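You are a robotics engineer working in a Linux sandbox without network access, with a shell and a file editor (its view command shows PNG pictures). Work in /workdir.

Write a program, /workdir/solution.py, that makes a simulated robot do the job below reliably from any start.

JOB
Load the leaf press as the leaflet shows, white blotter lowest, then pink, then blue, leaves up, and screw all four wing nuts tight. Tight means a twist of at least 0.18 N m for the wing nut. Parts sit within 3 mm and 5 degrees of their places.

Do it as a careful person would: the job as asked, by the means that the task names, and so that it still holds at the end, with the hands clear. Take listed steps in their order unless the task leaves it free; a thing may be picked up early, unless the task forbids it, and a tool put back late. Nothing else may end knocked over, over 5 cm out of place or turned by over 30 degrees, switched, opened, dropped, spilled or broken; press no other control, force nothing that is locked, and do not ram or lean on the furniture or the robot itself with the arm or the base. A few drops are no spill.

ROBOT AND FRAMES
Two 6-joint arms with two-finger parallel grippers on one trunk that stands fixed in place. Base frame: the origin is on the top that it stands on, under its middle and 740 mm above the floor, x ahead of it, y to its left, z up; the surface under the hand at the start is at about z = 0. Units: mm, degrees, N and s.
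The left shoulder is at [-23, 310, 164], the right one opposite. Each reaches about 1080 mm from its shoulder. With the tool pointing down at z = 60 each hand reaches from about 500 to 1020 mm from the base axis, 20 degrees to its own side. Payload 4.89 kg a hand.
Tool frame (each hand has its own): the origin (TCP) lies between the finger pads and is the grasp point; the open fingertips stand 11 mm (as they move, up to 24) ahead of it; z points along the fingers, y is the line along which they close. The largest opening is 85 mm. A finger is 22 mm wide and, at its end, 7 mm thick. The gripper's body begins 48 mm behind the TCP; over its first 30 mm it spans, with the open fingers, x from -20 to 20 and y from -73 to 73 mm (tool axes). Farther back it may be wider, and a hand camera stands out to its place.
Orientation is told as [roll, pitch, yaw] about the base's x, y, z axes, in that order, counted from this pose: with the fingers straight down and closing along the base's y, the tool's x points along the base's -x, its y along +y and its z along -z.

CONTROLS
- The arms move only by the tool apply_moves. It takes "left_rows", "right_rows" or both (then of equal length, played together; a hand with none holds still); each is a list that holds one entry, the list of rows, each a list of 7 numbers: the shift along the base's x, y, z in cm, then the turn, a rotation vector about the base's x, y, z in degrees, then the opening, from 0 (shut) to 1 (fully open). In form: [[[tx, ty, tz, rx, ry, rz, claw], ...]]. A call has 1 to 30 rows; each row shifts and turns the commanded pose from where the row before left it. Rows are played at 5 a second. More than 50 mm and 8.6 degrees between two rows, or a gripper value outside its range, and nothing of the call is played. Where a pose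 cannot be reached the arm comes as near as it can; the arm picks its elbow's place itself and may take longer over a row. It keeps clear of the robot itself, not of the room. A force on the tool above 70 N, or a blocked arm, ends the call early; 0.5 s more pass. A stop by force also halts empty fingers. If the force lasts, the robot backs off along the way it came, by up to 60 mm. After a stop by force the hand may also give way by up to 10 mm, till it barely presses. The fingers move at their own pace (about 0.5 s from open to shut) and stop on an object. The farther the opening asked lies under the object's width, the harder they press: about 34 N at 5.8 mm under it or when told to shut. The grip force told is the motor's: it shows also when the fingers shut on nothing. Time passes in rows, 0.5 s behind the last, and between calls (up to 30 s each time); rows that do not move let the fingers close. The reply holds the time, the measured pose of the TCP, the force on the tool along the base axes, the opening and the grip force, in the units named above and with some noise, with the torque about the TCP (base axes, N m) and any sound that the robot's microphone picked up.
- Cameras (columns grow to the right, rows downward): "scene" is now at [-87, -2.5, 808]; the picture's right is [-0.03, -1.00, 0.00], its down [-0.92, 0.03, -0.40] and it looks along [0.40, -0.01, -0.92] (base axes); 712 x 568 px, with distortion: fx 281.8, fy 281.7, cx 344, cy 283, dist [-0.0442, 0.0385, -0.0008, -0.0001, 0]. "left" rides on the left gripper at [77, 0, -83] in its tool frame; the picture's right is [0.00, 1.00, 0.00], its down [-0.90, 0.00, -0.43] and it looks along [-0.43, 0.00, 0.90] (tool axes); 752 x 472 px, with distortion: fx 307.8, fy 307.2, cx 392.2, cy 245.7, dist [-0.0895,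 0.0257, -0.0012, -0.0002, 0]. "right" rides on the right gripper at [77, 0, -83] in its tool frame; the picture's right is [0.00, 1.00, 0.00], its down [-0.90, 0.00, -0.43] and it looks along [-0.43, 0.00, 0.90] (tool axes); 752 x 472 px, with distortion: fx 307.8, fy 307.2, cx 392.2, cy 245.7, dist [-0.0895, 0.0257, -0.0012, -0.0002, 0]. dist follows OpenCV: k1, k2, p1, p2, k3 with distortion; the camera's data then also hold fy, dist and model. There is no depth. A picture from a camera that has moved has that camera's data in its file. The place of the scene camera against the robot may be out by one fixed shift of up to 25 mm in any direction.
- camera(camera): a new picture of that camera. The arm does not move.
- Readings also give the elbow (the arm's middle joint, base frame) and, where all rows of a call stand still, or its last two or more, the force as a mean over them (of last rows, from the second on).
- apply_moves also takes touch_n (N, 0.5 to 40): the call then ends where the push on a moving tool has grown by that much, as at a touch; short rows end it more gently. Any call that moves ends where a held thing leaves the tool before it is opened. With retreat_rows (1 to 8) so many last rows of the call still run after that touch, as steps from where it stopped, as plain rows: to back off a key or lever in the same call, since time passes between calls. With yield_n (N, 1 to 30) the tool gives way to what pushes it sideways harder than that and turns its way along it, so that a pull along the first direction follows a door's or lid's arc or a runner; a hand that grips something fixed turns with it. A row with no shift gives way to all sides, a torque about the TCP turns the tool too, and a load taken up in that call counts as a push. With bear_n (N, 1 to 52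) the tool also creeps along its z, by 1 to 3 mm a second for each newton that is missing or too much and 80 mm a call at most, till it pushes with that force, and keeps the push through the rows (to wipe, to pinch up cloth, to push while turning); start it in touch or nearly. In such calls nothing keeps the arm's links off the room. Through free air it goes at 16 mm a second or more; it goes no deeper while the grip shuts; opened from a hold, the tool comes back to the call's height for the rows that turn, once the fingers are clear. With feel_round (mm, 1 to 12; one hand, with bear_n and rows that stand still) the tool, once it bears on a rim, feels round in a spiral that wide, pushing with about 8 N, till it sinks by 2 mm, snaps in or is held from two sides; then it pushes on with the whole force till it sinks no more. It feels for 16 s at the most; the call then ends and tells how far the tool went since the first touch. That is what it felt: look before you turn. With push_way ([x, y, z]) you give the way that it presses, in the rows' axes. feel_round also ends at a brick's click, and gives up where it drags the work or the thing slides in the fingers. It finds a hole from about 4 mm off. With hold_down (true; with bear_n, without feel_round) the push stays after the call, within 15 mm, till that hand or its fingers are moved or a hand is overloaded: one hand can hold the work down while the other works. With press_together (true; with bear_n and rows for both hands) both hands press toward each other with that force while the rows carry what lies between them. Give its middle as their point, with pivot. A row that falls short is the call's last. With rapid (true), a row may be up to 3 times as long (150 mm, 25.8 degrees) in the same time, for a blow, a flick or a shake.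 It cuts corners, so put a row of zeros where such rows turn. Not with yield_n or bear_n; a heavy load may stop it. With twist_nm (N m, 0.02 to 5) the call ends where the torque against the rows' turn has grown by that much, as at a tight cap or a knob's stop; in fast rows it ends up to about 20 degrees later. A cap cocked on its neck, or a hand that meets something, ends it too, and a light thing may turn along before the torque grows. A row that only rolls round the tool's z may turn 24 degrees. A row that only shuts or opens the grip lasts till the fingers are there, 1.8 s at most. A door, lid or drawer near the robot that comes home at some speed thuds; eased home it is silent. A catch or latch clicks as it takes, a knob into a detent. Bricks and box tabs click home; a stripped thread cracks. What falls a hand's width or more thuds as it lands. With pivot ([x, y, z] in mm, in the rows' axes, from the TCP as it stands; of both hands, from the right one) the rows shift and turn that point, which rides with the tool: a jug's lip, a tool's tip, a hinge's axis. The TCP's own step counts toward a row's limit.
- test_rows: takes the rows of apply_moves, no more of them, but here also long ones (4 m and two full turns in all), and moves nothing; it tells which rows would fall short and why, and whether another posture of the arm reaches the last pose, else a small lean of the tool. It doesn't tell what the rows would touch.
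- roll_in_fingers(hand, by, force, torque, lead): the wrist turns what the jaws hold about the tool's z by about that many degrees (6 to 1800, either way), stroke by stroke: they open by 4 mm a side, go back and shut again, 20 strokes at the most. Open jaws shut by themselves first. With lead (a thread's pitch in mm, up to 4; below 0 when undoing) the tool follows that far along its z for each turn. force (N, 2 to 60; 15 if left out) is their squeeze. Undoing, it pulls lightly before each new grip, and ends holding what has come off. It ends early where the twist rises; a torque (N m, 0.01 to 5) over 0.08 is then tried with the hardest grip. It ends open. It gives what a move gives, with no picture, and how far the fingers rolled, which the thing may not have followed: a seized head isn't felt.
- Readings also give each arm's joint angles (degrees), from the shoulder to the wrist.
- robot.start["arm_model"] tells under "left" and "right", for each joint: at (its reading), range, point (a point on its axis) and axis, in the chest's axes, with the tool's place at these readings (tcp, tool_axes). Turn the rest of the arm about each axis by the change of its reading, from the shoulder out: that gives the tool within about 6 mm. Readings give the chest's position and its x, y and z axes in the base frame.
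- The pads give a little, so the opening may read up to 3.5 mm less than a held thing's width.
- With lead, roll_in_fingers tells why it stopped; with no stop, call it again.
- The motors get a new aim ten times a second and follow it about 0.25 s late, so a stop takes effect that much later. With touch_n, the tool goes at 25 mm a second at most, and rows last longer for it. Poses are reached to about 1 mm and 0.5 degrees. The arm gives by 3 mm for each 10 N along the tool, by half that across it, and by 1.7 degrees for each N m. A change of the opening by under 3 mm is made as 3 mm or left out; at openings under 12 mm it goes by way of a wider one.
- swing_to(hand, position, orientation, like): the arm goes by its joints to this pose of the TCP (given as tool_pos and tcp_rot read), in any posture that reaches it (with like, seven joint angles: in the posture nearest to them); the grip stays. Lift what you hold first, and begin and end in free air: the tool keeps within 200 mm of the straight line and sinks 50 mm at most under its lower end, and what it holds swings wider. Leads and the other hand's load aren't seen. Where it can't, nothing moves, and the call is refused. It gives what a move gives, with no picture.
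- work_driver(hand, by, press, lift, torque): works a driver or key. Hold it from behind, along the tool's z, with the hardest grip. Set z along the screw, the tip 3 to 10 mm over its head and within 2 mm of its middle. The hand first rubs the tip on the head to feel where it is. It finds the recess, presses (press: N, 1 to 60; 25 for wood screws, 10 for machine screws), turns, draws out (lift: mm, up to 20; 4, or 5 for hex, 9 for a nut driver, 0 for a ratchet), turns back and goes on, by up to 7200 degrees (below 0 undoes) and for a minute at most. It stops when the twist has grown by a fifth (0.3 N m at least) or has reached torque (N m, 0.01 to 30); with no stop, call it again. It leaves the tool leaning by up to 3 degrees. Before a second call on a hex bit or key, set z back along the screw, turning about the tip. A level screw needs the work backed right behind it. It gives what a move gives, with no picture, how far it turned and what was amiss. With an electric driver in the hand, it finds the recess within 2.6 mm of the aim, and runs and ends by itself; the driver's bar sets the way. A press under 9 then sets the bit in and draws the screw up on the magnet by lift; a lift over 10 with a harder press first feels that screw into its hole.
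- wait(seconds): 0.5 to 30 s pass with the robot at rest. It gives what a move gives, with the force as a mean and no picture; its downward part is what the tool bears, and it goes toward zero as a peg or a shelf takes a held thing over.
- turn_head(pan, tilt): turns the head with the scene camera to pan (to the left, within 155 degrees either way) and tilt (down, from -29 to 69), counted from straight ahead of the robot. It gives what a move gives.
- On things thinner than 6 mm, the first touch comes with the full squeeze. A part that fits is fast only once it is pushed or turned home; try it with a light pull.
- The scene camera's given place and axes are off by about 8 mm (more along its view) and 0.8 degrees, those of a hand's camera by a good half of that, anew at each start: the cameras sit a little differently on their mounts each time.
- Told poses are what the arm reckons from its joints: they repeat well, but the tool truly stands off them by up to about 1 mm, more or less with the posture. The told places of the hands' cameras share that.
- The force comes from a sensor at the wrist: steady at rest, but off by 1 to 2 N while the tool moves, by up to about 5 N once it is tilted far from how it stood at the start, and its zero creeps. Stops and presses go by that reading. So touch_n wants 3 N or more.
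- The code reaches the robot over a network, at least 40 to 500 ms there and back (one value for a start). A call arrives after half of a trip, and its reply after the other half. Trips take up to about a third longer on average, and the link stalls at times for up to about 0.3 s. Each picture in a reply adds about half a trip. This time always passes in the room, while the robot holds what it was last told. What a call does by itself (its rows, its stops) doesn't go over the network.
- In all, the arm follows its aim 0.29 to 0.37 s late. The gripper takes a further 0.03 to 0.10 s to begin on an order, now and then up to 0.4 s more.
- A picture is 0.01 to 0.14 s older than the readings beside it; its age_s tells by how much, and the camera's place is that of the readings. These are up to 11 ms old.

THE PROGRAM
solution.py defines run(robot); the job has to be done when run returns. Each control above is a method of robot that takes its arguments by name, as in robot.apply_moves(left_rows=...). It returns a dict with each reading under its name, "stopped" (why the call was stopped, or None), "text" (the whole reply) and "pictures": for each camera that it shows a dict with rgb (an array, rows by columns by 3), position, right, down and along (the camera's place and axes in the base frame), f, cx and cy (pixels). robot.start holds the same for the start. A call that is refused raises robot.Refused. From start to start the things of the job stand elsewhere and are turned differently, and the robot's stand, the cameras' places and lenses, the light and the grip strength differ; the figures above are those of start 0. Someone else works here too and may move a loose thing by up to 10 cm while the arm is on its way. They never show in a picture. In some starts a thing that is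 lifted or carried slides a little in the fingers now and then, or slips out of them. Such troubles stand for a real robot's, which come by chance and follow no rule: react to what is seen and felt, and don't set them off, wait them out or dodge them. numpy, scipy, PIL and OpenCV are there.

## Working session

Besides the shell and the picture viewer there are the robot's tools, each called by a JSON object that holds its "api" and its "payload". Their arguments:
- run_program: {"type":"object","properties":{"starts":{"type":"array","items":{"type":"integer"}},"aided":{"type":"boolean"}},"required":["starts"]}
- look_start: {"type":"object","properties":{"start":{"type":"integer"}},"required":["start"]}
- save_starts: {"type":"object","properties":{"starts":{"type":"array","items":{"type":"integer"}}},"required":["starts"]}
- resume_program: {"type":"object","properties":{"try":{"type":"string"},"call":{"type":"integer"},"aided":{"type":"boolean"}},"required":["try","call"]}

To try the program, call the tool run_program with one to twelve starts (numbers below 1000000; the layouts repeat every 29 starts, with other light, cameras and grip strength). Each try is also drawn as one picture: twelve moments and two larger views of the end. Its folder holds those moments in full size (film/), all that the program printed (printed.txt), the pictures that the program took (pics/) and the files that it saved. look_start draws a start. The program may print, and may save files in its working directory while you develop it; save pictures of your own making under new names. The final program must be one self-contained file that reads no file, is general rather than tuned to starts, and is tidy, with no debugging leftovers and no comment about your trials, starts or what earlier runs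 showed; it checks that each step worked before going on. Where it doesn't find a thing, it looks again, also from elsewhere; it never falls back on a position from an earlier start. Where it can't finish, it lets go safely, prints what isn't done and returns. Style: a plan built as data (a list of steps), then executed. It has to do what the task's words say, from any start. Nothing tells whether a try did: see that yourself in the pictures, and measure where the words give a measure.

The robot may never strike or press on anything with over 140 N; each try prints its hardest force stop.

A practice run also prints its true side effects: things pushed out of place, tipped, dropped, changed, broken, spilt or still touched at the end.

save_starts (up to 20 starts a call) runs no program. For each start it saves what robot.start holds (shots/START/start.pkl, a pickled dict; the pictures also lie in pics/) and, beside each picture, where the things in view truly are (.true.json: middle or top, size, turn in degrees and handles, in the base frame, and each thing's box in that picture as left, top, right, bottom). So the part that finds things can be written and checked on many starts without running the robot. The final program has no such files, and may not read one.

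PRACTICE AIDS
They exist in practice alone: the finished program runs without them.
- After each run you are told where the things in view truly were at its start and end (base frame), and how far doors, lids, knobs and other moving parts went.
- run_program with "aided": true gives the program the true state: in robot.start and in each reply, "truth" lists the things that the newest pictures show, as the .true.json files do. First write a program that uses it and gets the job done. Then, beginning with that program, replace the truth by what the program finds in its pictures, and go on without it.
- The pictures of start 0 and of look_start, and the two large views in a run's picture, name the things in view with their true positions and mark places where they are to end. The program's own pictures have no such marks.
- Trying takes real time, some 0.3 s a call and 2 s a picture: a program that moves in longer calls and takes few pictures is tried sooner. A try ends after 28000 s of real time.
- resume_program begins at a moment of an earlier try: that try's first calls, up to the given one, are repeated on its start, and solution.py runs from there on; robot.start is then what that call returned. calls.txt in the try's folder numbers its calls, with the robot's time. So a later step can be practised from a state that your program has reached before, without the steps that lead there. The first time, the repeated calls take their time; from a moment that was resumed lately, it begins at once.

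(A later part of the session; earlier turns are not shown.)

```bash
cd /workdir; cat src/60_looking.py; cat dev/trace.py dev/r1.py dev/lg.sh dev/res.sh dev/build.sh
```

```text
# ----------------------------------------------------------------------------------- looking

CAMERA_PLACE = np.array([77.0, 0.0, -83.0])
SIGHT_LINE = unit(np.array([-0.33, 0.0, 0.94]))     # passes the picture's middle on the side away from the fingers
SWEEPS = (([(130, 110), (350, 40), (340, 320), (330, 620), (170, 640)], 320),
          ([(80, 250), (230, 130), (420, 170), (260, 300), (420, 440), (230, 480), (380, 720), (100, 620)], 250),
          ([(120, 60), (300, 60), (180, 260), (440, 320), (260, 520), (400, 600), (160, 740)], 280))
FALSE_LEVELS = (-10.0, 10.0)    # where the table may seem to be to a camera whose true place is not yet known
SURE = 0.7              # the trust in a fit from which on it is taken for the part


def viewpoints(rig, arm, target, distance, sway, leans=(20, 5, 35, -12)):
    """Tool poses, the handiest first, from which a hand's camera has a free view of a point that is so far aside."""
    other = rig.other(arm).capsules(rig.other(arm).joints)
    screens = [np.concatenate([a, b]) for a, b in zip(other, map(np.array, zip(*MAST)))]
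    found = []
    for (rank, lean), yaw in itertools.product(enumerate(leans), range(0, 360, 20)):
        pose = pointing(yaw, lean)
        pose[:3, 3] = target - pose[:3, :3] @ (CAMERA_PLACE + distance * SIGHT_LINE + sway * Y)
        pose = rig.lifted(arm, pose, FULL_OPENING)
        joints = arm.solve(pose)
        if joints is None or arm.clearance(joints, FULL_OPENING, other)[0][0] < 25:
            continue
        ray = np.linspace(target, apply(pose, CAMERA_PLACE), 12)
        if (segment_distance(ray, *screens[:2]) - screens[2]).min() > -5:
            found.append((60 * rank + np.abs(joints - arm.joints) @ (1, 1, 1, 1, 1, 0.5), pose))
    return [pose for _, pose in sorted(found, key=lambda entry: entry[0])]


def face_up(kind, pose):
    """A large part's pose, turned over about its length if it points down; the two look alike."""
    return pose @ kind.middle @ turn(X * 180) @ inverse(kind.middle) if kind.large and pose[2, 2] < 0 else pose


class Scout:
    """Finds and measures things with the hands' cameras."""

    def __init__(self, rig, bench):
        self.rig, self.bench = rig, bench
        self.sweeps = itertools.cycle(SWEEPS)

    def snap(self, arm):
        return Picture(self.rig.robot.camera(camera=arm.name)["pictures"][arm.name], arm)

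    def views(self, arm, target, distance, count=1, sway=0.0):
        """Pictures of a point from up to so many sides, which differ as much as they can."""
        other = self.rig.other(arm)
        if arm.held or np.linalg.norm(target - arm.root) > 1100:
            return
        self.rig.park(other, other.parking or PARK_PANS[0])
        poses, taken = viewpoints(self.rig, arm, target, distance, sway), []
        for _ in range(min(count + 4, len(poses))):
            pose = max(poses, key=lambda pose: min([gap(pose, earlier)[1] for earlier in taken], default=0))
            poses = [other for other in poses if other is not pose]
            with suppress(OutOfReach):
                self.rig.travel(arm, pose, FULL_OPENING)
                taken.append(pose)
                yield self.snap(arm)
            if len(taken) == count:
                return

    def aside(self, arm, pose, part, opening, offsets):
        """A picture of a part from one side of a pose, taken at travelling height; None if there is no room."""
        across = unit(pose[:3, 1] * (1, 1, 0))
        other = self.rig.other(arm)
        self.rig.make_room(arm, [pose], opening)
        places = []
        for (back, side), sign in itertools.product(offsets, (1, -1)):
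            place = shift(*(back * np.cross(across, Z) + sign * side * across)) @ pose
            place = self.rig.lifted(arm, place, opening, arm.load())
            points, joints = apply(inverse(place), part.outline()), arm.solve(place)
            if (joints is not None and unit((points.mean(0) - CAMERA_PLACE) * (1, 0, 1)) @ SIGHT_LINE > 0.88
                    and blocked(CAMERA_PLACE, points, finger_boxes(opening)).mean() < (0.5 if part.kind.large else 0.1)):
                room = arm.clearance(joints, opening, other.capsules(other.joints), load=arm.load())[0][0]
                detour = gap(arm.pose, place)[0] / 80 if arm.held else 0
                places += [(len(places) // 2 - min(room, 55) / 15 + detour, place)] if room > 5 else []
        for _, place in sorted(places, key=lambda entry: entry[0]):
            with suppress(OutOfReach):
                self.rig.cross(arm, place, opening, 2)
                return self.snap(arm)
        return None

    # -- the table as a whole

    def sweep(self, targets, distance):
        """Pictures of the whole table; each hand takes its own half."""
        pictures = []
        for arm in sorted(self.rig.arms, key=lambda arm: arm.parking is not None):
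            side = np.sign(arm.root[1])
            taken = [picture for x, y in targets for picture in self.views(arm, np.array([x, side * y, 10.0]), distance)]
            if arm.grey is None and taken:
                arm.grey = np.median([picture.grey for picture in taken[:3]], 0)
            for picture in taken:
                picture.grey = picture.table_colour()
            pictures += taken
        return pictures

    def take_stock(self, pictures, wanted):
        """Enter the parts as they are laid out, the large ones first."""
        bench = self.bench
        for kind in sorted(wanted, key=lambda kind: -np.prod(kind.size)):
            found = [entry for picture in pictures for entry in self.candidates(picture, kind, picture.aim(), 280, False)]
            for trust, pose, result in apart(kind, found)[:wanted[kind]]:
                hover = bench.hover(Part(kind, pose))
                part = Part(kind, result.sightings[0].picture.raised(pose, -hover * (abs(hover) < 8)))
                log('candidate', kind.name, round(trust, 2), desc(kind, part.pose)) if trust < .8 else 0
                if trust > 0.45:
                    bench.loose.append(part)
                    bench.stands += part.stands()

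    def candidates(self, picture, kind, place, reach, strayed):
        """Parts of a kind (trust, pose, fit) that a picture shows near a place and that are not yet known."""
        found = detect(picture, kind, place, reach, self.bench.levels(place, reach) if strayed else ())
        return [entry for entry in found if self.bench.admits(Part(kind, entry[1], strayed=strayed))]

    def looks_round(self, place):
        """Pictures of the table round a place, from ever more sides."""
        arms = sorted(self.rig.arms, key=lambda arm: np.linalg.norm(arm.pose[:3, 3] - place))
        for (distance, count), arm in itertools.product(((270, 3), (215, 3)), arms):
            for picture in self.views(arm, place, distance, count):
                self.bench.chart(picture)
                yield picture

    def agreed(self, kind, place, pictures, guesses):
        """The stray part near a place, at one of the guessed poses or askew, on which two pictures agree."""
        bench = self.bench
        if kind.large:
            known = [other.outline() for other in bench.loose + bench.stack() if other.kind.colour is kind.colour]
            guesses = itertools.chain(guesses, spot_askew(pictures, kind, place, known))
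        best, most = None, 0.6
        for guess in guesses:
            result = self.refit(Part(kind, guess), pictures)
            part = Part(kind, face_up(kind, result.pose), strayed=True)
            if result.trust() > most and bench.admits(part):
                best, most = part, result.trust()
            if most > 0.92:
                break
        log('candidate', kind.name, round(most, 2), best and desc(kind, best.pose))
        return best

    def search_round(self, kind, place, most=None):
        """Look round a place, at most so often, for a part that has strayed; tells whether it was found."""
        seen = []
        for picture in itertools.islice(self.looks_round(place), most):
            guesses = []
            for _, pose, _ in self.candidates(picture, kind, place, 170, True):
                guesses += [pose] if all(max(gap(pose, other)) > 5 for other in guesses) else []
            for earlier, more in seen[:-3:-1]:
                if part := self.agreed(kind, place, [picture, earlier], guesses[:12] + more[:12]):
                    self.bench.loose.append(part)
                    return True
            seen.append((picture, guesses))
        return False

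    def search(self, kind, place):
        """Look for a part of a kind that is missing: round a place, if one is given, then everywhere."""
        if place is None or not self.search_round(kind, place):
            found = [entry for picture in self.sweep(*next(self.sweeps))
                     for entry in self.candidates(picture, kind, picture.aim(), 280, True)]
            any(self.search_round(kind, Part(kind, pose).middle(), 3) for _, pose, _ in apart(kind, found)[:3])

    def find_press(self, pictures):
        found = apart(BASE, [entry for picture in pictures
                             for entry in detect(picture, BASE, picture.aim(), 280, FALSE_LEVELS)])
        if not found or found[0][0] < 0.5:
            raise Trouble("the press base was not found")
        self.bench.press = Part(BASE, found[0][1])

    def find_press_again(self):
        """Look for the press, with what is built on it, round the place where it was."""
        press, before = self.bench.press, self.bench.press.pose
        for picture in self.looks_round(press.middle()):
            for _, pose in [*spot(picture, BASE, press.middle(), 200, 0, before[2, 3])[:3], (0, before)]:
                press.pose = nearest_half_turn(pose, before)
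                if self.measure_press([picture]):
                    return
                press.pose = before
        raise Trouble("the press was not found again")

    # -- the cameras' true places

    def sight_press(self, arm):
        """Sightings of the bare press base from several sides."""
        sightings = []
        for picture in itertools.chain(*(self.views(arm, self.bench.press.middle(), 215, 3, sway) for sway in (90, -90))):
            found = detect(picture, BASE, self.bench.press.middle(), 150, FALSE_LEVELS)
            if found and found[0][0] > SURE:
                sightings.append(sight(picture, BASE, nearest_half_turn(found[0][1], self.bench.press.pose), 2))
        if len(sightings) < 4:
            raise Trouble(f"the {arm.name} camera did not see enough of the press base")
        return sightings

    def calibrate(self, arm, sightings, height, doubt):
        """Solve for the camera's true place and for the press, whose top is at about that height."""
        x, y, _ = self.bench.press.pose[:3, 3]
        level = flat(x, y, height - BASE_TOP, yaw_of(self.bench.press.pose))

        def misses(step):
            return np.concatenate([s.misses(level @ nudge(step[6:]), s.picture.told @ nudge(step[:6]))
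                                   for s in sightings])
        step = np.zeros(12)
        for scale in (60, 10, 2, 0.7):
            step = robust_solve(misses, step, (6, 6, 8, 1, 1, 1, 50, 50, doubt, 0.1, 0.1, 20), scale)
        if np.mean(np.abs(misses(step)) < 0.9) < 0.8:
            raise Trouble(f"the {arm.name} camera's views of the press base do not agree")
        arm.eye = nudge(step[:6])
        self.bench.press.pose = level @ nudge(step[6:])

    # -- single things

    def measure_press(self, pictures, load=None):
        """Refresh the press's pose; tells whether the pictures show it where it was."""
        boxes = [part.box(1.5) for part in self.bench.stack() + [part for part in self.bench.loose if part.strayed]]
        pictures = [picture.behind(boxes + ([load.moved(picture.tool).box(2.5)] if load else []))
                    for picture in pictures]
        result = fit(pictures, BASE, self.bench.press.pose, (3, 3, 0.7, 0.1, 0.1, 2))
        log('press', desc(BASE, result.pose), 'q %.2f s %.2f c %.2f' % (result.quality, result.shown, result.colour))
        if result.trust(0.15) > SURE:
            x, y, z = result.pose[:3, 3]
            self.bench.press.pose = flat(x, y, z, yaw_of(result.pose))
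        return result.trust(0.15) > SURE

    def refit(self, part, pictures):
        """The best fit of a loose part at about its known pose; if the pictures allow it, at rest on its support."""
        kind, first = part.kind, pictures[0]

        def attempt(pose, doubt):
            wobble = max(kind.wobble, min(tilt_of(pose), 20) / 2 * kind.large)
            spread = 3, 3, doubt, wobble, wobble, 4
            return fit(pictures, kind.look(pose), pose, spread, reaches=(10, 6, 4, 2.5, 2))
        heights, leeway = ((0,), 8) if len(pictures) == 1 else ((0, 5, -5), 2.5)
        free = max((attempt(first.raised(pose, height), 3) for pose in kind.variants(part.pose) for height in heights),
                   key=Fit.trust)
        hover = self.bench.hover(Part(kind, free.pose))
        resting = attempt(first.raised(free.pose, -hover), 0.3)
        log('  refit', 'free %.2f hover %.1f rest %.2f' % (free.trust(), hover, resting.trust()))
        return resting if abs(hover) < leeway and resting.trust() > free.trust() - 0.12 else free

    def measure_nut(self, nut, picture, weight):
        """Refresh the turn and, with that weight, the height of a nut on its stud; tells whether it is there."""
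        press = self.bench.press.pose
        best = max((fit([picture], NUT, press @ shift(z=higher) @ nut.pose @ turn(Z * yaw), (0.4, 0.4, 2, 1, 1, 8),
                        reaches=(8, 5, 3, 2)) for yaw in range(0, 180, 20) for higher in (0, 3)), key=Fit.trust)
        pose = inverse(press) @ best.pose
        log('nut', nut.pose[2, 3].round(1), pose[:3, 3], 'yaw %.0f tilt %.0f t %.2f' % (wrap(yaw_of(pose) - yaw_of(nut.pose), 180), tilt_of(pose), best.trust()))
        if best.trust() > 0.5:
            nut.pose = flat(*nut.pose[:2, 3], nut.pose[2, 3] + weight * (pose[2, 3] - nut.pose[2, 3]), yaw_of(pose))
        return best.trust() > 0.5

    def measure_held(self, arm, picture, refine=True):
        """Refresh the pose of what the hand holds; tells whether it has slid or turned in the fingers.

        The camera lies in the plane in which a part can slide, so it tells little about the way along its view.
        """
        part = arm.held
        pose, closing = picture.tool @ part.pose, picture.tool[:3, 1]
        axes = flat(0, 0, 0, np.degrees(np.arctan2(-closing[0], closing[1])))

        def attempt(spread, slide=0, tip=0):
            guess = [*axes[:3, :3].T @ picture.tool[:3, 2] * slide, 0, tip, 0]
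            return fit([picture], part.kind, pose, (*spread, 6 if part.kind is NUT else 1), axes, (7, 4, 2.5, 2), guess)

        def merit(result):
            return result.quality * min(1, result.shown / 0.25) - 0.004 * np.abs(result.step[:5]).sum()
        sway = 0.2 if part.kind is WASHER else 1.5
        lean = abs(axes[:3, 0] @ picture.tool[:3, 2])
        steady = attempt((1.5, 1, 0.4, 0.4, sway))
        slid = max((attempt((0.7 + 8 * lean, 1, 8, 0.4, sway), slide) for slide in (0, 5, -5, 10)), key=merit)
        moved = (np.linalg.norm(slid.step[:3]) > 2 and merit(slid) > merit(steady) + (0.1 if abs(steady.step[0]) < 1.6 else -0.1))
        best = slid if moved else steady
        if merit(best) < 0.6:
            turned = max((attempt((3, 1, 5, 0.4, 20), *guess) for guess in itertools.product(
                (0, 4, -3), (4, -4, 9, -9, 16, -16, 25, -25))), key=merit)
            best, moved = (turned, True) if merit(turned) > merit(best) + 0.25 else (best, moved)
        log('held', 'MOVED' * int(moved), steady.step, '%.2f' % merit(steady), slid.step, '%.2f' % merit(slid), *([best.step, merit(best)] if best is not slid and best is not steady else []))
        if merit(best) > 0.45 and (moved or refine):
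            part.pose = inverse(picture.tool) @ best.pose
        return moved and merit(best) > 0.45

# ---- development only
import re, pickle, time, os, sys, traceback
np.set_printoptions(suppress=True, precision=1, linewidth=200)
def desc(kind,P): return f'{(P@kind.middle)[:3,3].round(1)} yaw {yaw_of(P):.1f} tilt {tilt_of(P):.1f}'
class Tap:
    calls=0; clock=0; pics=0; shots=[]; real=Counter(); t0=time.time()
    def __init__(s,r): s.r=r; s.start=r.start; s.Refused=r.Refused
    def __getattr__(s,n):
        f=getattr(s.r,n)
        def g(**k):
            t=time.time(); out=f(**k); Tap.real[n]+=time.time()-t; Tap.calls+=1; Tap.clock=out.get('clock',Tap.clock)
            if n=='apply_moves':
                with open('moves.pkl','ab') as h: pickle.dump((Tap.calls,k,[a.pose for a in Tap.rig.arms],{x:out[x] for x in out if x not in('pictures','text','truth')}),h)
            if n=='camera':
                Tap.pics+=1; a=[a for a in Tap.rig.arms if a.name==k['camera']][0]
                Tap.shots.append((a.pose,a.opening,{k:v for k,v in out['pictures'][a.name].items() if k!='rgb'})); pickle.dump(Tap.shots,open('pics.pkl','wb'))
            return out
        return g
_print=print
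def print(*a,**k):
    if not str(a[0]).startswith('Trying'): _print(*a,**k)
def log(*a):
    if __name__=='lib': return print(*a)
    with open('log.txt','a') as f: print(re.sub(' +',' ',' '.join(map(str,(f'{Tap.calls} p{Tap.pics}',)+a))).replace('[ ','[').replace(' ]',']'),file=f)
def crashed(w):
    t=traceback.extract_tb(sys.exc_info()[2]); m=repr(sys.exc_info()[1])[:200]+' @ '+' '.join(f'{f.name}:{f.lineno}' for f in t[2:]); log('CRASH',m); print(m); save(w,'end')
def save(w,name):
    r=w.rig.robot; w.rig.robot=None; rep=w.rig.reply; w.rig.reply=None
    names={id(v):k for k,v in globals().items() if isinstance(v,Kind)}
    st=dict(arms=[{k:(v if k!='held' or v is None else (names[id(v.kind)],v.pose,v.width,v.origin)) for k,v in a.__dict__.items()} for a in w.rig.arms],
        bench={k:v for k,v in w.bench.__dict__.items() if k in('stands','sums','boards')},
        parts={k:[(names[id(p.kind)],p.pose,0,None,p.strayed) for p in v] for k,v in dict(loose=w.bench.loose,built=w.bench.built,press=[w.bench.press] if w.bench.press else []).items()},calls=Tap.calls,pics=Tap.pics)
    st['bench']['sums']=np.float32(st['bench']['sums'])
    pickle.dump(st,open(name+'.pkl','wb')); w.rig.robot=r; w.rig.reply=rep
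    log(f'{Tap.clock:.0f}s saved',name)
def restore(robot,path):
    st=pickle.load(open(path,'rb')); G=globals(); start=robot.start
    robot.start=pickle.load(open('/workdir/shots/0/start.pkl','rb')); w=Worker(robot,Counter(step.kind for step in PLAN if step.kind and step.skill is not Worker.tighten)); robot.start=start
    for a,d in zip(w.rig.arms,st['arms']):
        a.__dict__.update(d)
        if a.held: a.held=Part(G[a.held[0]],*a.held[1:])
    w.bench.__dict__.update(st['bench']); P={k:[Part(G[n],*p) for n,*p in v] for k,v in st['parts'].items()}
    w.bench.loose,w.bench.built,w.bench.press=P['loose'],P['built'],(P['press']+[None])[0]
    Tap.calls=st['calls']; Tap.rig=w.rig
    if start and 'left_tool_pos' in start: w.rig.note(dict(start,stopped=None))
    return w
def why_short(rig,arm,goal):
    o=rig.other(arm); q=arm.solve(goal)
    t=rig.robot.test_rows(**{arm.name+'_rows':[rows_of(arm.pose,[goal],arm.asked)]})['text']
    log('SHORT',arm.name,goal[:3,3],*between(arm.pose,goal),'q',arm.joints,'other',o.joints,'own',None if q is None else arm.clearance(np.array([q,arm.joints]),arm.opening,o.capsules(o.joints))[0],' '.join(t.split())[:330])
    with open('/workdir/dev/shorts.txt','a') as f: _print(repr((arm.name,arm.joints.tolist(),o.joints.tolist(),None if q is None else q.tolist(),arm.opening,' '.join(t.split())[:330])),file=f)
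WANTED=Counter(step.kind for step in PLAN if step.kind and step.skill is not Worker.tighten)
ATTEMPTS=16
def steps(w,first=0,last=99):
    try:
        for i,step in list(enumerate(PLAN))[first:last]:
            log('STEP',i,step)
            if not w.persist(step): print('GAVE UP',i,step); break
            w.rig.play(w.rig.arms[0],[]); save(w,f's{i+1}')
        else: print('ALL DONE')
        w.persist(Worker.recover); w.persist(Worker.withdraw); save(w,'end')
    except Exception: crashed(w)
    log('real',{k:round(v) for k,v in Tap.real.items()},round(time.time()-Tap.t0))
def run(robot):
    w=Worker(Tap(robot),WANTED); Tap.rig=w.rig; steps(w)
#!/bin/bash
# lg.sh RUN [max lines] [width]: notable log lines
cd /workdir; for d in runs/$1*; do echo "== $d"; grep -v " seen \| held \[\| press \[\| lined\| placed\|saved\|STEP\| move \|gripped\| felt \| touch\| sunk -\| sunk 0\| sunk 1\.\|found {}\| eye \| refit\| weak\| stroke 1[78]./180\| nut [0-9]\|torque grew\|rows that" $d/log.txt | cut -c1-${3:-170} | head -${2:-60}; grep "saved s" $d/log.txt | tail -1; done
#!/bin/bash
# res.sh RUN STEP0 [STEP1] [file]
cd /workdir; echo "import glob; FROM='$1'; STEP0=$2; STEP1=${3:-99}" > /tmp/from.py; dev/build.sh dev/trace.py dev/r1.py /tmp/from.py ${4:-dev/r2.py}
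grep "saved s$2\$" runs/$1*/log.txt; ls -d runs/$1*
#!/bin/bash
cd /workdir; cat src/*.py "$@" > solution.py; cat src/*.py > dev/lib.py; python3 -m py_compile solution.py
```

```bash
cd /workdir; ls runs | tail -5; for d in runs/058*; do echo == $d; awk '/STEP 22/{f=1} f' $d/log.txt | grep -v " press \[\|saved" | cut -c1-170; done
```

```text
057_start14
057_start39
057_start68
058_start13
058_start39
== runs/058_start13
1458 p228 STEP 22 tighten: wing nut at (50.0, 33.0), 63 mm up
1461 p229 nut 58.0 [50.4 33.3 58.1] yaw 1 tilt 0 t 0.89
1466 p229 stopped: stopped in row 21 (left hand): the torque grew by the amount asked; the commanded pose is now the measured one 3.2 38.1
1466 p229 stroke 58/84 tip 67.0 3.2 [-0.3 -1.8 1.1] 0.02 True 
1470 p230 nut 57.9 [49.9 33.2 57.8] yaw 0 tilt 1 t 0.88
1474 p230 stopped: stopped in row 3 (left hand): the torque grew by the amount asked; the commanded pose is now the measured one 2.8 38.0
1474 p230 stroke 5/84 tip 67.8 2.8 [-2.2 -1.7 1.5] -0.05 True 
1476 p230 STEP 23 tighten: wing nut at (-50.0, -33.0), 63 mm up
1479 p231 nut 57.8 [-49.9 -32.7 57.8] yaw 1 tilt 0 t 0.90
1483 p231 stopped: stopped in row 21 (left hand): the torque grew by the amount asked; the commanded pose is now the measured one 2.8 38.3
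1483 p231 stroke 58/84 tip 67.4 2.8 [-0.3 0.2 1.] -0.13 True 
1487 p232 nut 57.6 [-50.4 -32.9 58.2] yaw 0 tilt 1 t 0.91
1491 p232 stopped: stopped in row 3 (left hand): the torque grew by the amount asked; the commanded pose is now the measured one 2.8 37.9
1491 p232 stroke 3/84 tip 67.8 2.8 [-1. -0.2 2.] -0.12 True 
1493 p232 STEP 24 tighten: wing nut at (50.0, -33.0), 63 mm up
1496 p233 nut 57.6 [50.3 -32.6 58.2] yaw 1 tilt 0 t 0.84
1502 p233 stopped: stopped in row 27 (left hand): the torque grew by the amount asked; the commanded pose is now the measured one 3.2 38.2
1502 p233 stroke 72/84 tip 67.1 3.2 [-0.6 -1.2 2.8] -0.1 True 
1507 p234 nut 57.7 [50.1 -32.6 57.3] yaw -1 tilt 1 t 0.92
1513 p234 stopped: stopped in row 3 (left hand): the torque grew by the amount asked; the commanded pose is now the measured one 2.8 38.3
1513 p234 stroke 4/84 tip 68.6 2.8 [-1.2 -1.1 1.5] 0.0 True 
1515 p234 STEP 25 tighten: wing nut at (-50.0, 33.0), 63 mm up
1518 p235 nut 58.4 [-49.6 33.2 58.3] yaw 0 tilt 1 t 0.93
1524 p235 stopped: stopped in row 22 (left hand): the torque grew by the amount asked; the commanded pose is now the measured one 2.8 38.5
1524 p235 stroke 63/84 tip 67.5 2.8 [0.1 -0.9 1.6] -0.08 True 
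1526 p236 nut 58.2 [-49.9 32.8 58.7] yaw -0 tilt 1 t 0.84
1532 p236 stopped: stopped in row 3 (left hand): the torque grew by the amount asked; the commanded pose is now the measured one 3.2 38.3
1532 p236 stroke 4/84 tip 67.5 3.2 [-2.1 0.7 4.3] -0.1 True 
1538 p236 real {'test_rows': 45, 'apply_moves': 1386, 'camera': 206} 1871
== runs/058_start39
1257 p191 STEP 22 tighten: wing nut at (50.0, 33.0), 63 mm up
1260 p192 nut 57.7 [50.3 33.1 57.9] yaw -6 tilt 1 t 0.88
1265 p192 stopped: stopped in row 19 (left hand): the torque grew by the amount asked; the commanded pose is now the measured one 4.7 17.3
1265 p192 stroke 50/84 tip 65.8 4.7 [-1.3 0.2 2.4] 0.13 True 
1270 p193 nut 57.7 [49.7 33. 58.2] yaw 4 tilt 0 t 0.95
1273 p193 stopped: stopped in row 3 (left hand): the force on the tool passed its limit at 70 N (the readings are from after the stop); the 2.9 16.0
1274 p193 stopped: stopped in row 4 (left hand): the torque grew by the amount asked; the commanded pose is now the measured one 5.8 17.9
1274 p193 stroke 8/84 tip 66.0 5.8 [-0.3 0.1 1.8] 0.2 True 
1276 p193 STEP 23 tighten: wing nut at (-50.0, -33.0), 63 mm up
1279 p194 nut 57.9 [-49.9 -32.8 57.9] yaw -0 tilt 1 t 0.93
1283 p194 stopped: stopped in row 19 (left hand): the torque grew by the amount asked; the commanded pose is now the measured one 5.0 17.6
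1283 p194 stroke 53/84 tip 65.8 5.0 [-0.4 -0.3 1.4] 0.14 True 
1285 p195 nut 57.7 [-49.9 -32.6 59.1] yaw 4 tilt 1 t 0.88
1290 p195 stopped: stopped in row 12 (left hand): the torque grew by the amount asked; the commanded pose is now the measured one 5.8 18.3
1290 p195 stroke 33/84 tip 65.8 5.8 [-1.6 0.1 1.4] 0.18 True 
1294 p196 nut 58.3 [-50.4 -32.7 57.8] yaw 7 tilt 0 t 0.89
1299 p196 stopped: stopped in row 4 (left hand): the torque grew by the amount asked; the commanded pose is now the measured one 5.8 18.2
1299 p196 stroke 7/84 tip 65.7 5.8 [-1.3 -0.3 0.6] 0.2 True 
1301 p196 STEP 24 tighten: wing nut at (50.0, -33.0), 63 mm up
1304 p197 nut 58.0 [50.1 -32.9 57.8] yaw -1 tilt 1 t 0.82
1309 p197 stroke 83/84 tip 65.6 5.8 [-6.1 -0.1 29.] 0.2 False 
1314 p198 nut 57.7 [49.7 -32.6 58.3] yaw 7 tilt 0 t 0.84
1318 p198 stopped: stopped in row 7 (left hand): the torque grew by the amount asked; the commanded pose is now the measured one 5.0 17.4
1318 p198 stroke 13/84 tip 66.2 5.0 [-0.1 -0.7 1.2] 0.15 True 
1320 p198 STEP 25 tighten: wing nut at (-50.0, 33.0), 63 mm up
1323 p199 nut 58.5 [-49.4 33.1 58.2] yaw -2 tilt 0 t 0.92
1327 p199 stopped: stopped in row 24 (left hand): the torque grew by the amount asked; the commanded pose is now the measured one 4.3 17.1
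1327 p199 stroke 65/84 tip 66.0 4.3 [-1.4 0.7 2.1] 0.17 True 
1332 p200 nut 58.2 [-50.5 33. 57.9] yaw 4 tilt 0 t 0.92
1337 p200 stopped: stopped in row 4 (left hand): the torque grew by the amount asked; the commanded pose is now the measured one 5.8 18.4
1337 p200 stroke 8/84 tip 65.3 5.8 [-0.9 0.1 1.] 0.17 True 
1343 p200 real {'test_rows': 57, 'apply_moves': 1416, 'camera': 181} 1934
```

```bash
cd /workdir; awk '/STEP 3 /{f=1} /STEP 5 /{f=0} f' runs/058_start13/log.txt | grep -v " press \[\|saved\|refit\|stopped" | cut -c1-190 | head -120
```

```text
91 p22 STEP 3 place: end stop at (86.0, 0.0), 3 mm up
91 p22 move [240.5 440.5 29.] yaw -1.4 tilt 0.2 left -10 False 0 0
96 p23 seen 1 [240.3 439.1 28.] yaw -3.4 tilt 0.8 q 1.00 s 1.00 c 0.95
99 p24 seen 2 [241. 439.4 29.1] yaw -4.3 tilt 2.1 q 0.81 s 1.00 c 0.94
104 p24 gripped 8.0 36.4 [-0.2 0. 0.3] [-0.3 0.2 0.] False
108 p25 held [-0.3 0.2 -0. -0. 1.1 0.] 0.99 [0. 0.2 -0.4 -0. 1.4 0.] 0.99
111 p26 held [0.3 -0.3 -0.1 0. -0.6 0.] 0.93 [1.5 -0.3 -1.3 0. 0.1 0.] 0.92
111 p26 lined [0.1 0.1 0.4] [0. -0. -0.2]
113 p26 touch [0.5 0.6 2.] [-0.4 1.5 1.5]
113 p26 sunk 9.5 drop 0.0
117 p27 held [-1.3 -0.2 -0.2 -0. -1.1 0.] 0.99 [1.1 -0.3 -2.7 0. 0.5 0.] 0.98
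120 p28 held [0.3 0.3 -0. 0.1 -0.4 0.] 0.66 [1.1 0.2 -0.8 0.1 0. 0.] 0.63
121 p28 lined [0.3 -0.1 -0.5] [-0.5 -0.2 0.3]
123 p28 touch [0.2 -0.3 3.2] [-1.1 0.6 0.5]
123 p28 sunk 10.7 drop 0.0
127 p29 held [0.3 -0.1 -0. -0. 0.2 0.] 1.00 [0.9 -0.2 -0.8 -0. 0.6 0.] 0.99
130 p30 held [-0. 0. -0.1 -0.1 -0.6 0.] 0.88 [1.3 -0.1 -1.4 -0.1 0.2 0.] 0.89
134 p30 lined [0.5 -0. 0.1] [0.1 0.5 0.2]
136 p30 touch [-0.2 -0.4 4.1] [-0.4 0.9 0.9]
136 p30 sunk 11.6 drop 0.0
140 p31 held [0.4 0.2 -0.1 -0. 0.1 0.] 1.00 [1.2 0.2 -0.9 -0. 0.6 0.] 0.99
143 p32 held [0.2 0.1 -0. 0.1 -0.5 0.] 0.63 [0.9 0. -0.8 0.1 0. 0.] 0.63
144 p32 lined [0. 0.3 0.3] [-0.5 0.4 -0.2]
146 p32 touch [0.3 -0.2 3.2] [0.4 0.9 0.8]
146 p32 sunk 10.7 drop 0.0
150 p33 held [-0.1 0.1 -0.1 -0. 0. 0.] 1.00 [0.9 0. -1.2 -0. 0.7 0.] 0.99
153 p34 held [0.1 0.2 -0.1 0. -0.1 0.] 0.73 [1. 0.1 -0.9 0. 0.3 0.] 0.83
154 p34 lined [0. -0.3 -0.] [-0.1 -0.6 -0.3]
156 p34 touch [0.2 -0.1 3.2] [-1. 0.8 1.8]
156 p34 sunk 10.7 drop 0.0
160 p35 held [-0.3 -0.2 -0.1 -0. -0.1 0.] 1.00 [0.9 -0.3 -1.4 -0. 0.7 0.] 0.99
163 p36 held [-0. 0.2 -0. 0.1 0. 0.] 0.64 [0.7 -0. -0.9 0.1 0.5 0.] 0.74
164 p36 lined [0.1 0.1 0.5] [-0.5 -0.5 0.1]
166 p36 touch [0. 0.2 3.2] [-1.1 0.9 0.8]
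166 p36 sunk 10.8 drop 0.0
170 p37 held [-0. 0. -0.1 0. -0.1 0.] 1.00 [1.1 0. -1.3 0. 0.6 0.] 0.99
173 p38 held [0. 0.5 -0. 0.1 -0.3 0.] 0.65 [0.8 0.4 -0.9 0.1 0.2 0.] 0.66
173 p38 lined [-0. 0. 0.4] [-0.2 -0.2 0.1]
175 p38 touch [0.5 -0.3 3.4] [-0.6 0.6 0.6]
175 p38 sunk 10.9 drop 0.0
179 p39 held [0. -0.1 -0.1 -0. 0.2 0.] 1.00 [0.9 -0.1 -0.9 0. 0.8 0.] 0.99
182 p40 held [-0.1 0. -0.1 -0.1 -0. 0.] 0.67 [0.8 0.1 -1.1 -0. 0.6 0.] 0.75
183 p40 lined [-0.2 -0.2 0.6] [0.4 -0.4 -0.1]
185 p40 touch [0.3 0.2 3.6] [-0.6 0.8 1.3]
185 p40 sunk 11.1 drop 0.0
189 p41 held [0.3 0.1 -0.1 0. -0.1 0.] 1.00 [1.2 0.1 -1.1 0. 0.5 0.] 0.99
192 p42 held MOVED [-0. 0.1 -0.1 0.1 -0.4 0.] 0.63 [1.1 -0.1 1.7 0. 0.1 0.] 0.75
194 p42 lined [0. 0.1 0.1] [0.1 0.5 0.2]
196 p42 touch [0.2 0. 5.1] [-0.4 0.4 0.7]
196 p42 sunk 12.6 drop 0.0
200 p43 held [-1.3 0.3 -0.2 -0.1 0.2 0.] 0.99 [0.1 0.2 -1.7 0. 1.2 0.] 0.99
203 p44 held [-0.2 0. -0.1 0.1 0.1 0.] 0.70 [0.7 -0. -1. 0.1 0.6 0.] 0.76
204 p44 lined [0.3 0. 0.3] [-0.2 -0.9 0.1]
206 p44 touch [0.2 -0.4 4.4] [-0.7 0.7 0.9]
206 p44 sunk 11.9 drop 0.0
210 p45 held [0.6 0.1 -0. 0. 0.3 0.] 1.00 [1.1 0.1 -0.6 0. 0.7 0.] 0.99
213 p46 held [0.5 -0.3 -0.1 0. -0.5 0.] 0.87 [1.5 -0.3 -1.1 0. 0.1 0.] 0.89
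217 p46 lined [0.1 -0.1 -0.3] [-0.8 -0.3 0.1]
219 p46 touch [0.2 -0.2 3.3] [-0.7 0.3 0.8]
219 p46 sunk 10.8 drop 0.0
223 p47 held [-0.2 -0.2 -0.1 -0. -0.2 0.] 1.00 [1. -0.2 -1.4 -0. 0.6 0.] 0.99
226 p48 held [0.2 0.1 -0.1 0.1 -0.5 0.] 0.66 [1. 0. -0.9 0.1 0.1 0.] 0.75
227 p48 lined [0.1 0.2 -0.2] [-0.4 -0.1 -0.1]
229 p48 touch [0.1 -0.1 3.8] [-0.5 0.2 1.5]
229 p48 sunk 11.3 drop 0.0
233 p49 held [0.7 -0. -0. 0. 0.4 0.] 1.00 [1. -0. -0.4 0. 0.7 0.] 0.99
236 p50 held [-0. -0.1 -0.1 0.1 0. 0.] 0.88 [0.9 -0.2 -1. 0.1 0.6 0.] 0.93
237 p50 lined [0.6 -0. 0.4] [0.4 -0.7 -0.1]
239 p50 touch [-0.1 0.2 3.5] [-0.7 0.7 1.5]
239 p50 sunk 11.0 drop 0.0
243 p51 held [-0.1 -0.1 -0.1 0. 0.1 0.] 1.00 [0.9 -0.1 -1.2 0. 0.7 0.] 0.99
246 p52 held [0.1 -0.1 -0.1 0.1 -0.5 0.] 0.65 [1.2 -0.2 -1.2 0.1 0.1 0.] 0.74
248 p52 lined [-0.3 0.3 0.5] [0.4 -0.3 -0.1]
250 p52 touch [0.9 -0.5 2.2] [-1. 0.8 0.7]
250 p52 sunk 9.7 drop 0.0
251 p52 TROUBLE the end stop does not go in
259 p53 held [-0.5 -0. -0.1 -0.1 -0.7 0.] 0.68 [0.7 0. -1.3 -0. 0.1 0.] 0.68
262 p53 touch [-0.1 0.8 2.7] [0. -0.1 1.7]
264 p53 move [339.9 348.1 22.] yaw -0.0 tilt 0.0 left 10 False 0 0
269 p54 seen 1 [340.4 348.3 22.] yaw -0.5 tilt 0.7 q 1.00 s 1.00 c 0.92
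272 p55 seen 2 [340.4 348.5 22.] yaw -1.9 tilt 0.7 q 0.73 s 1.00 c 0.92
277 p55 gripped 8.0 36.2 [-0.5 -0.2 0.9] [0.3 -0.4 -0.8] False
281 p56 held [0.9 0.1 0. 0.1 -0.4 -0.] 0.99 [0.9 0. 0.1 0.1 -0.4 -0.] 0.99
284 p57 held [-0.2 0. 0. 0. 0.5 -0.] 1.00 [-0.4 0.1 0.5 0. 0.4 -0.] 0.99
285 p57 lined [0. -0.2 -0.1] [-0.1 0.5 0.3]
288 p57 touch [0.3 0.1 2.7] [-0.5 0.8 0.7]
288 p57 sunk -0.3 drop 0.0
292 p58 placed [86.5 0.1 23.8] yaw 120.0 tilt 0.6 q 1.00 s 1.00 c 0.98
293 p58 STEP 4 place: end stop at (-86.0, 0.0), 3 mm up
293 p58 move [286.3 461.4 28.] yaw 0.2 tilt 0.4 left -10 False 0 0
298 p59 seen 1 [285.6 460.9 28.] yaw -0.0 tilt 0.2 q 1.00 s 1.00 c 0.96
301 p60 seen 2 [286.4 461.3 29.] yaw -1.4 tilt 0.5 q 0.83 s 1.00 c 0.84
306 p60 gripped 8.0 37.1 [-1. 1.3 3.2] [-0.4 -0.2 -0.2] False
311 p61 held [0.9 0.1 0. 0.1 -0.5 0.] 0.74 [1. 0. -0.1 0.1 -0.5 0.] 0.70
314 p62 held [0. -0.6 -0. 0. -0.5 0.] 0.74 [0.6 -0.6 -0.7 0. -0.1 0.] 0.73
315 p62 lined [-0.1 0.1 0.3] [0.2 0.1 -0.2]
318 p62 touch [0. -0.2 2.9] [-1. -1.1 2.3]
318 p62 sunk -0.1 drop 0.0
322 p63 placed [-86.3 0.4 22.8] yaw 0.1 tilt 0.4 q 1.00 s 1.00 c 0.88
```

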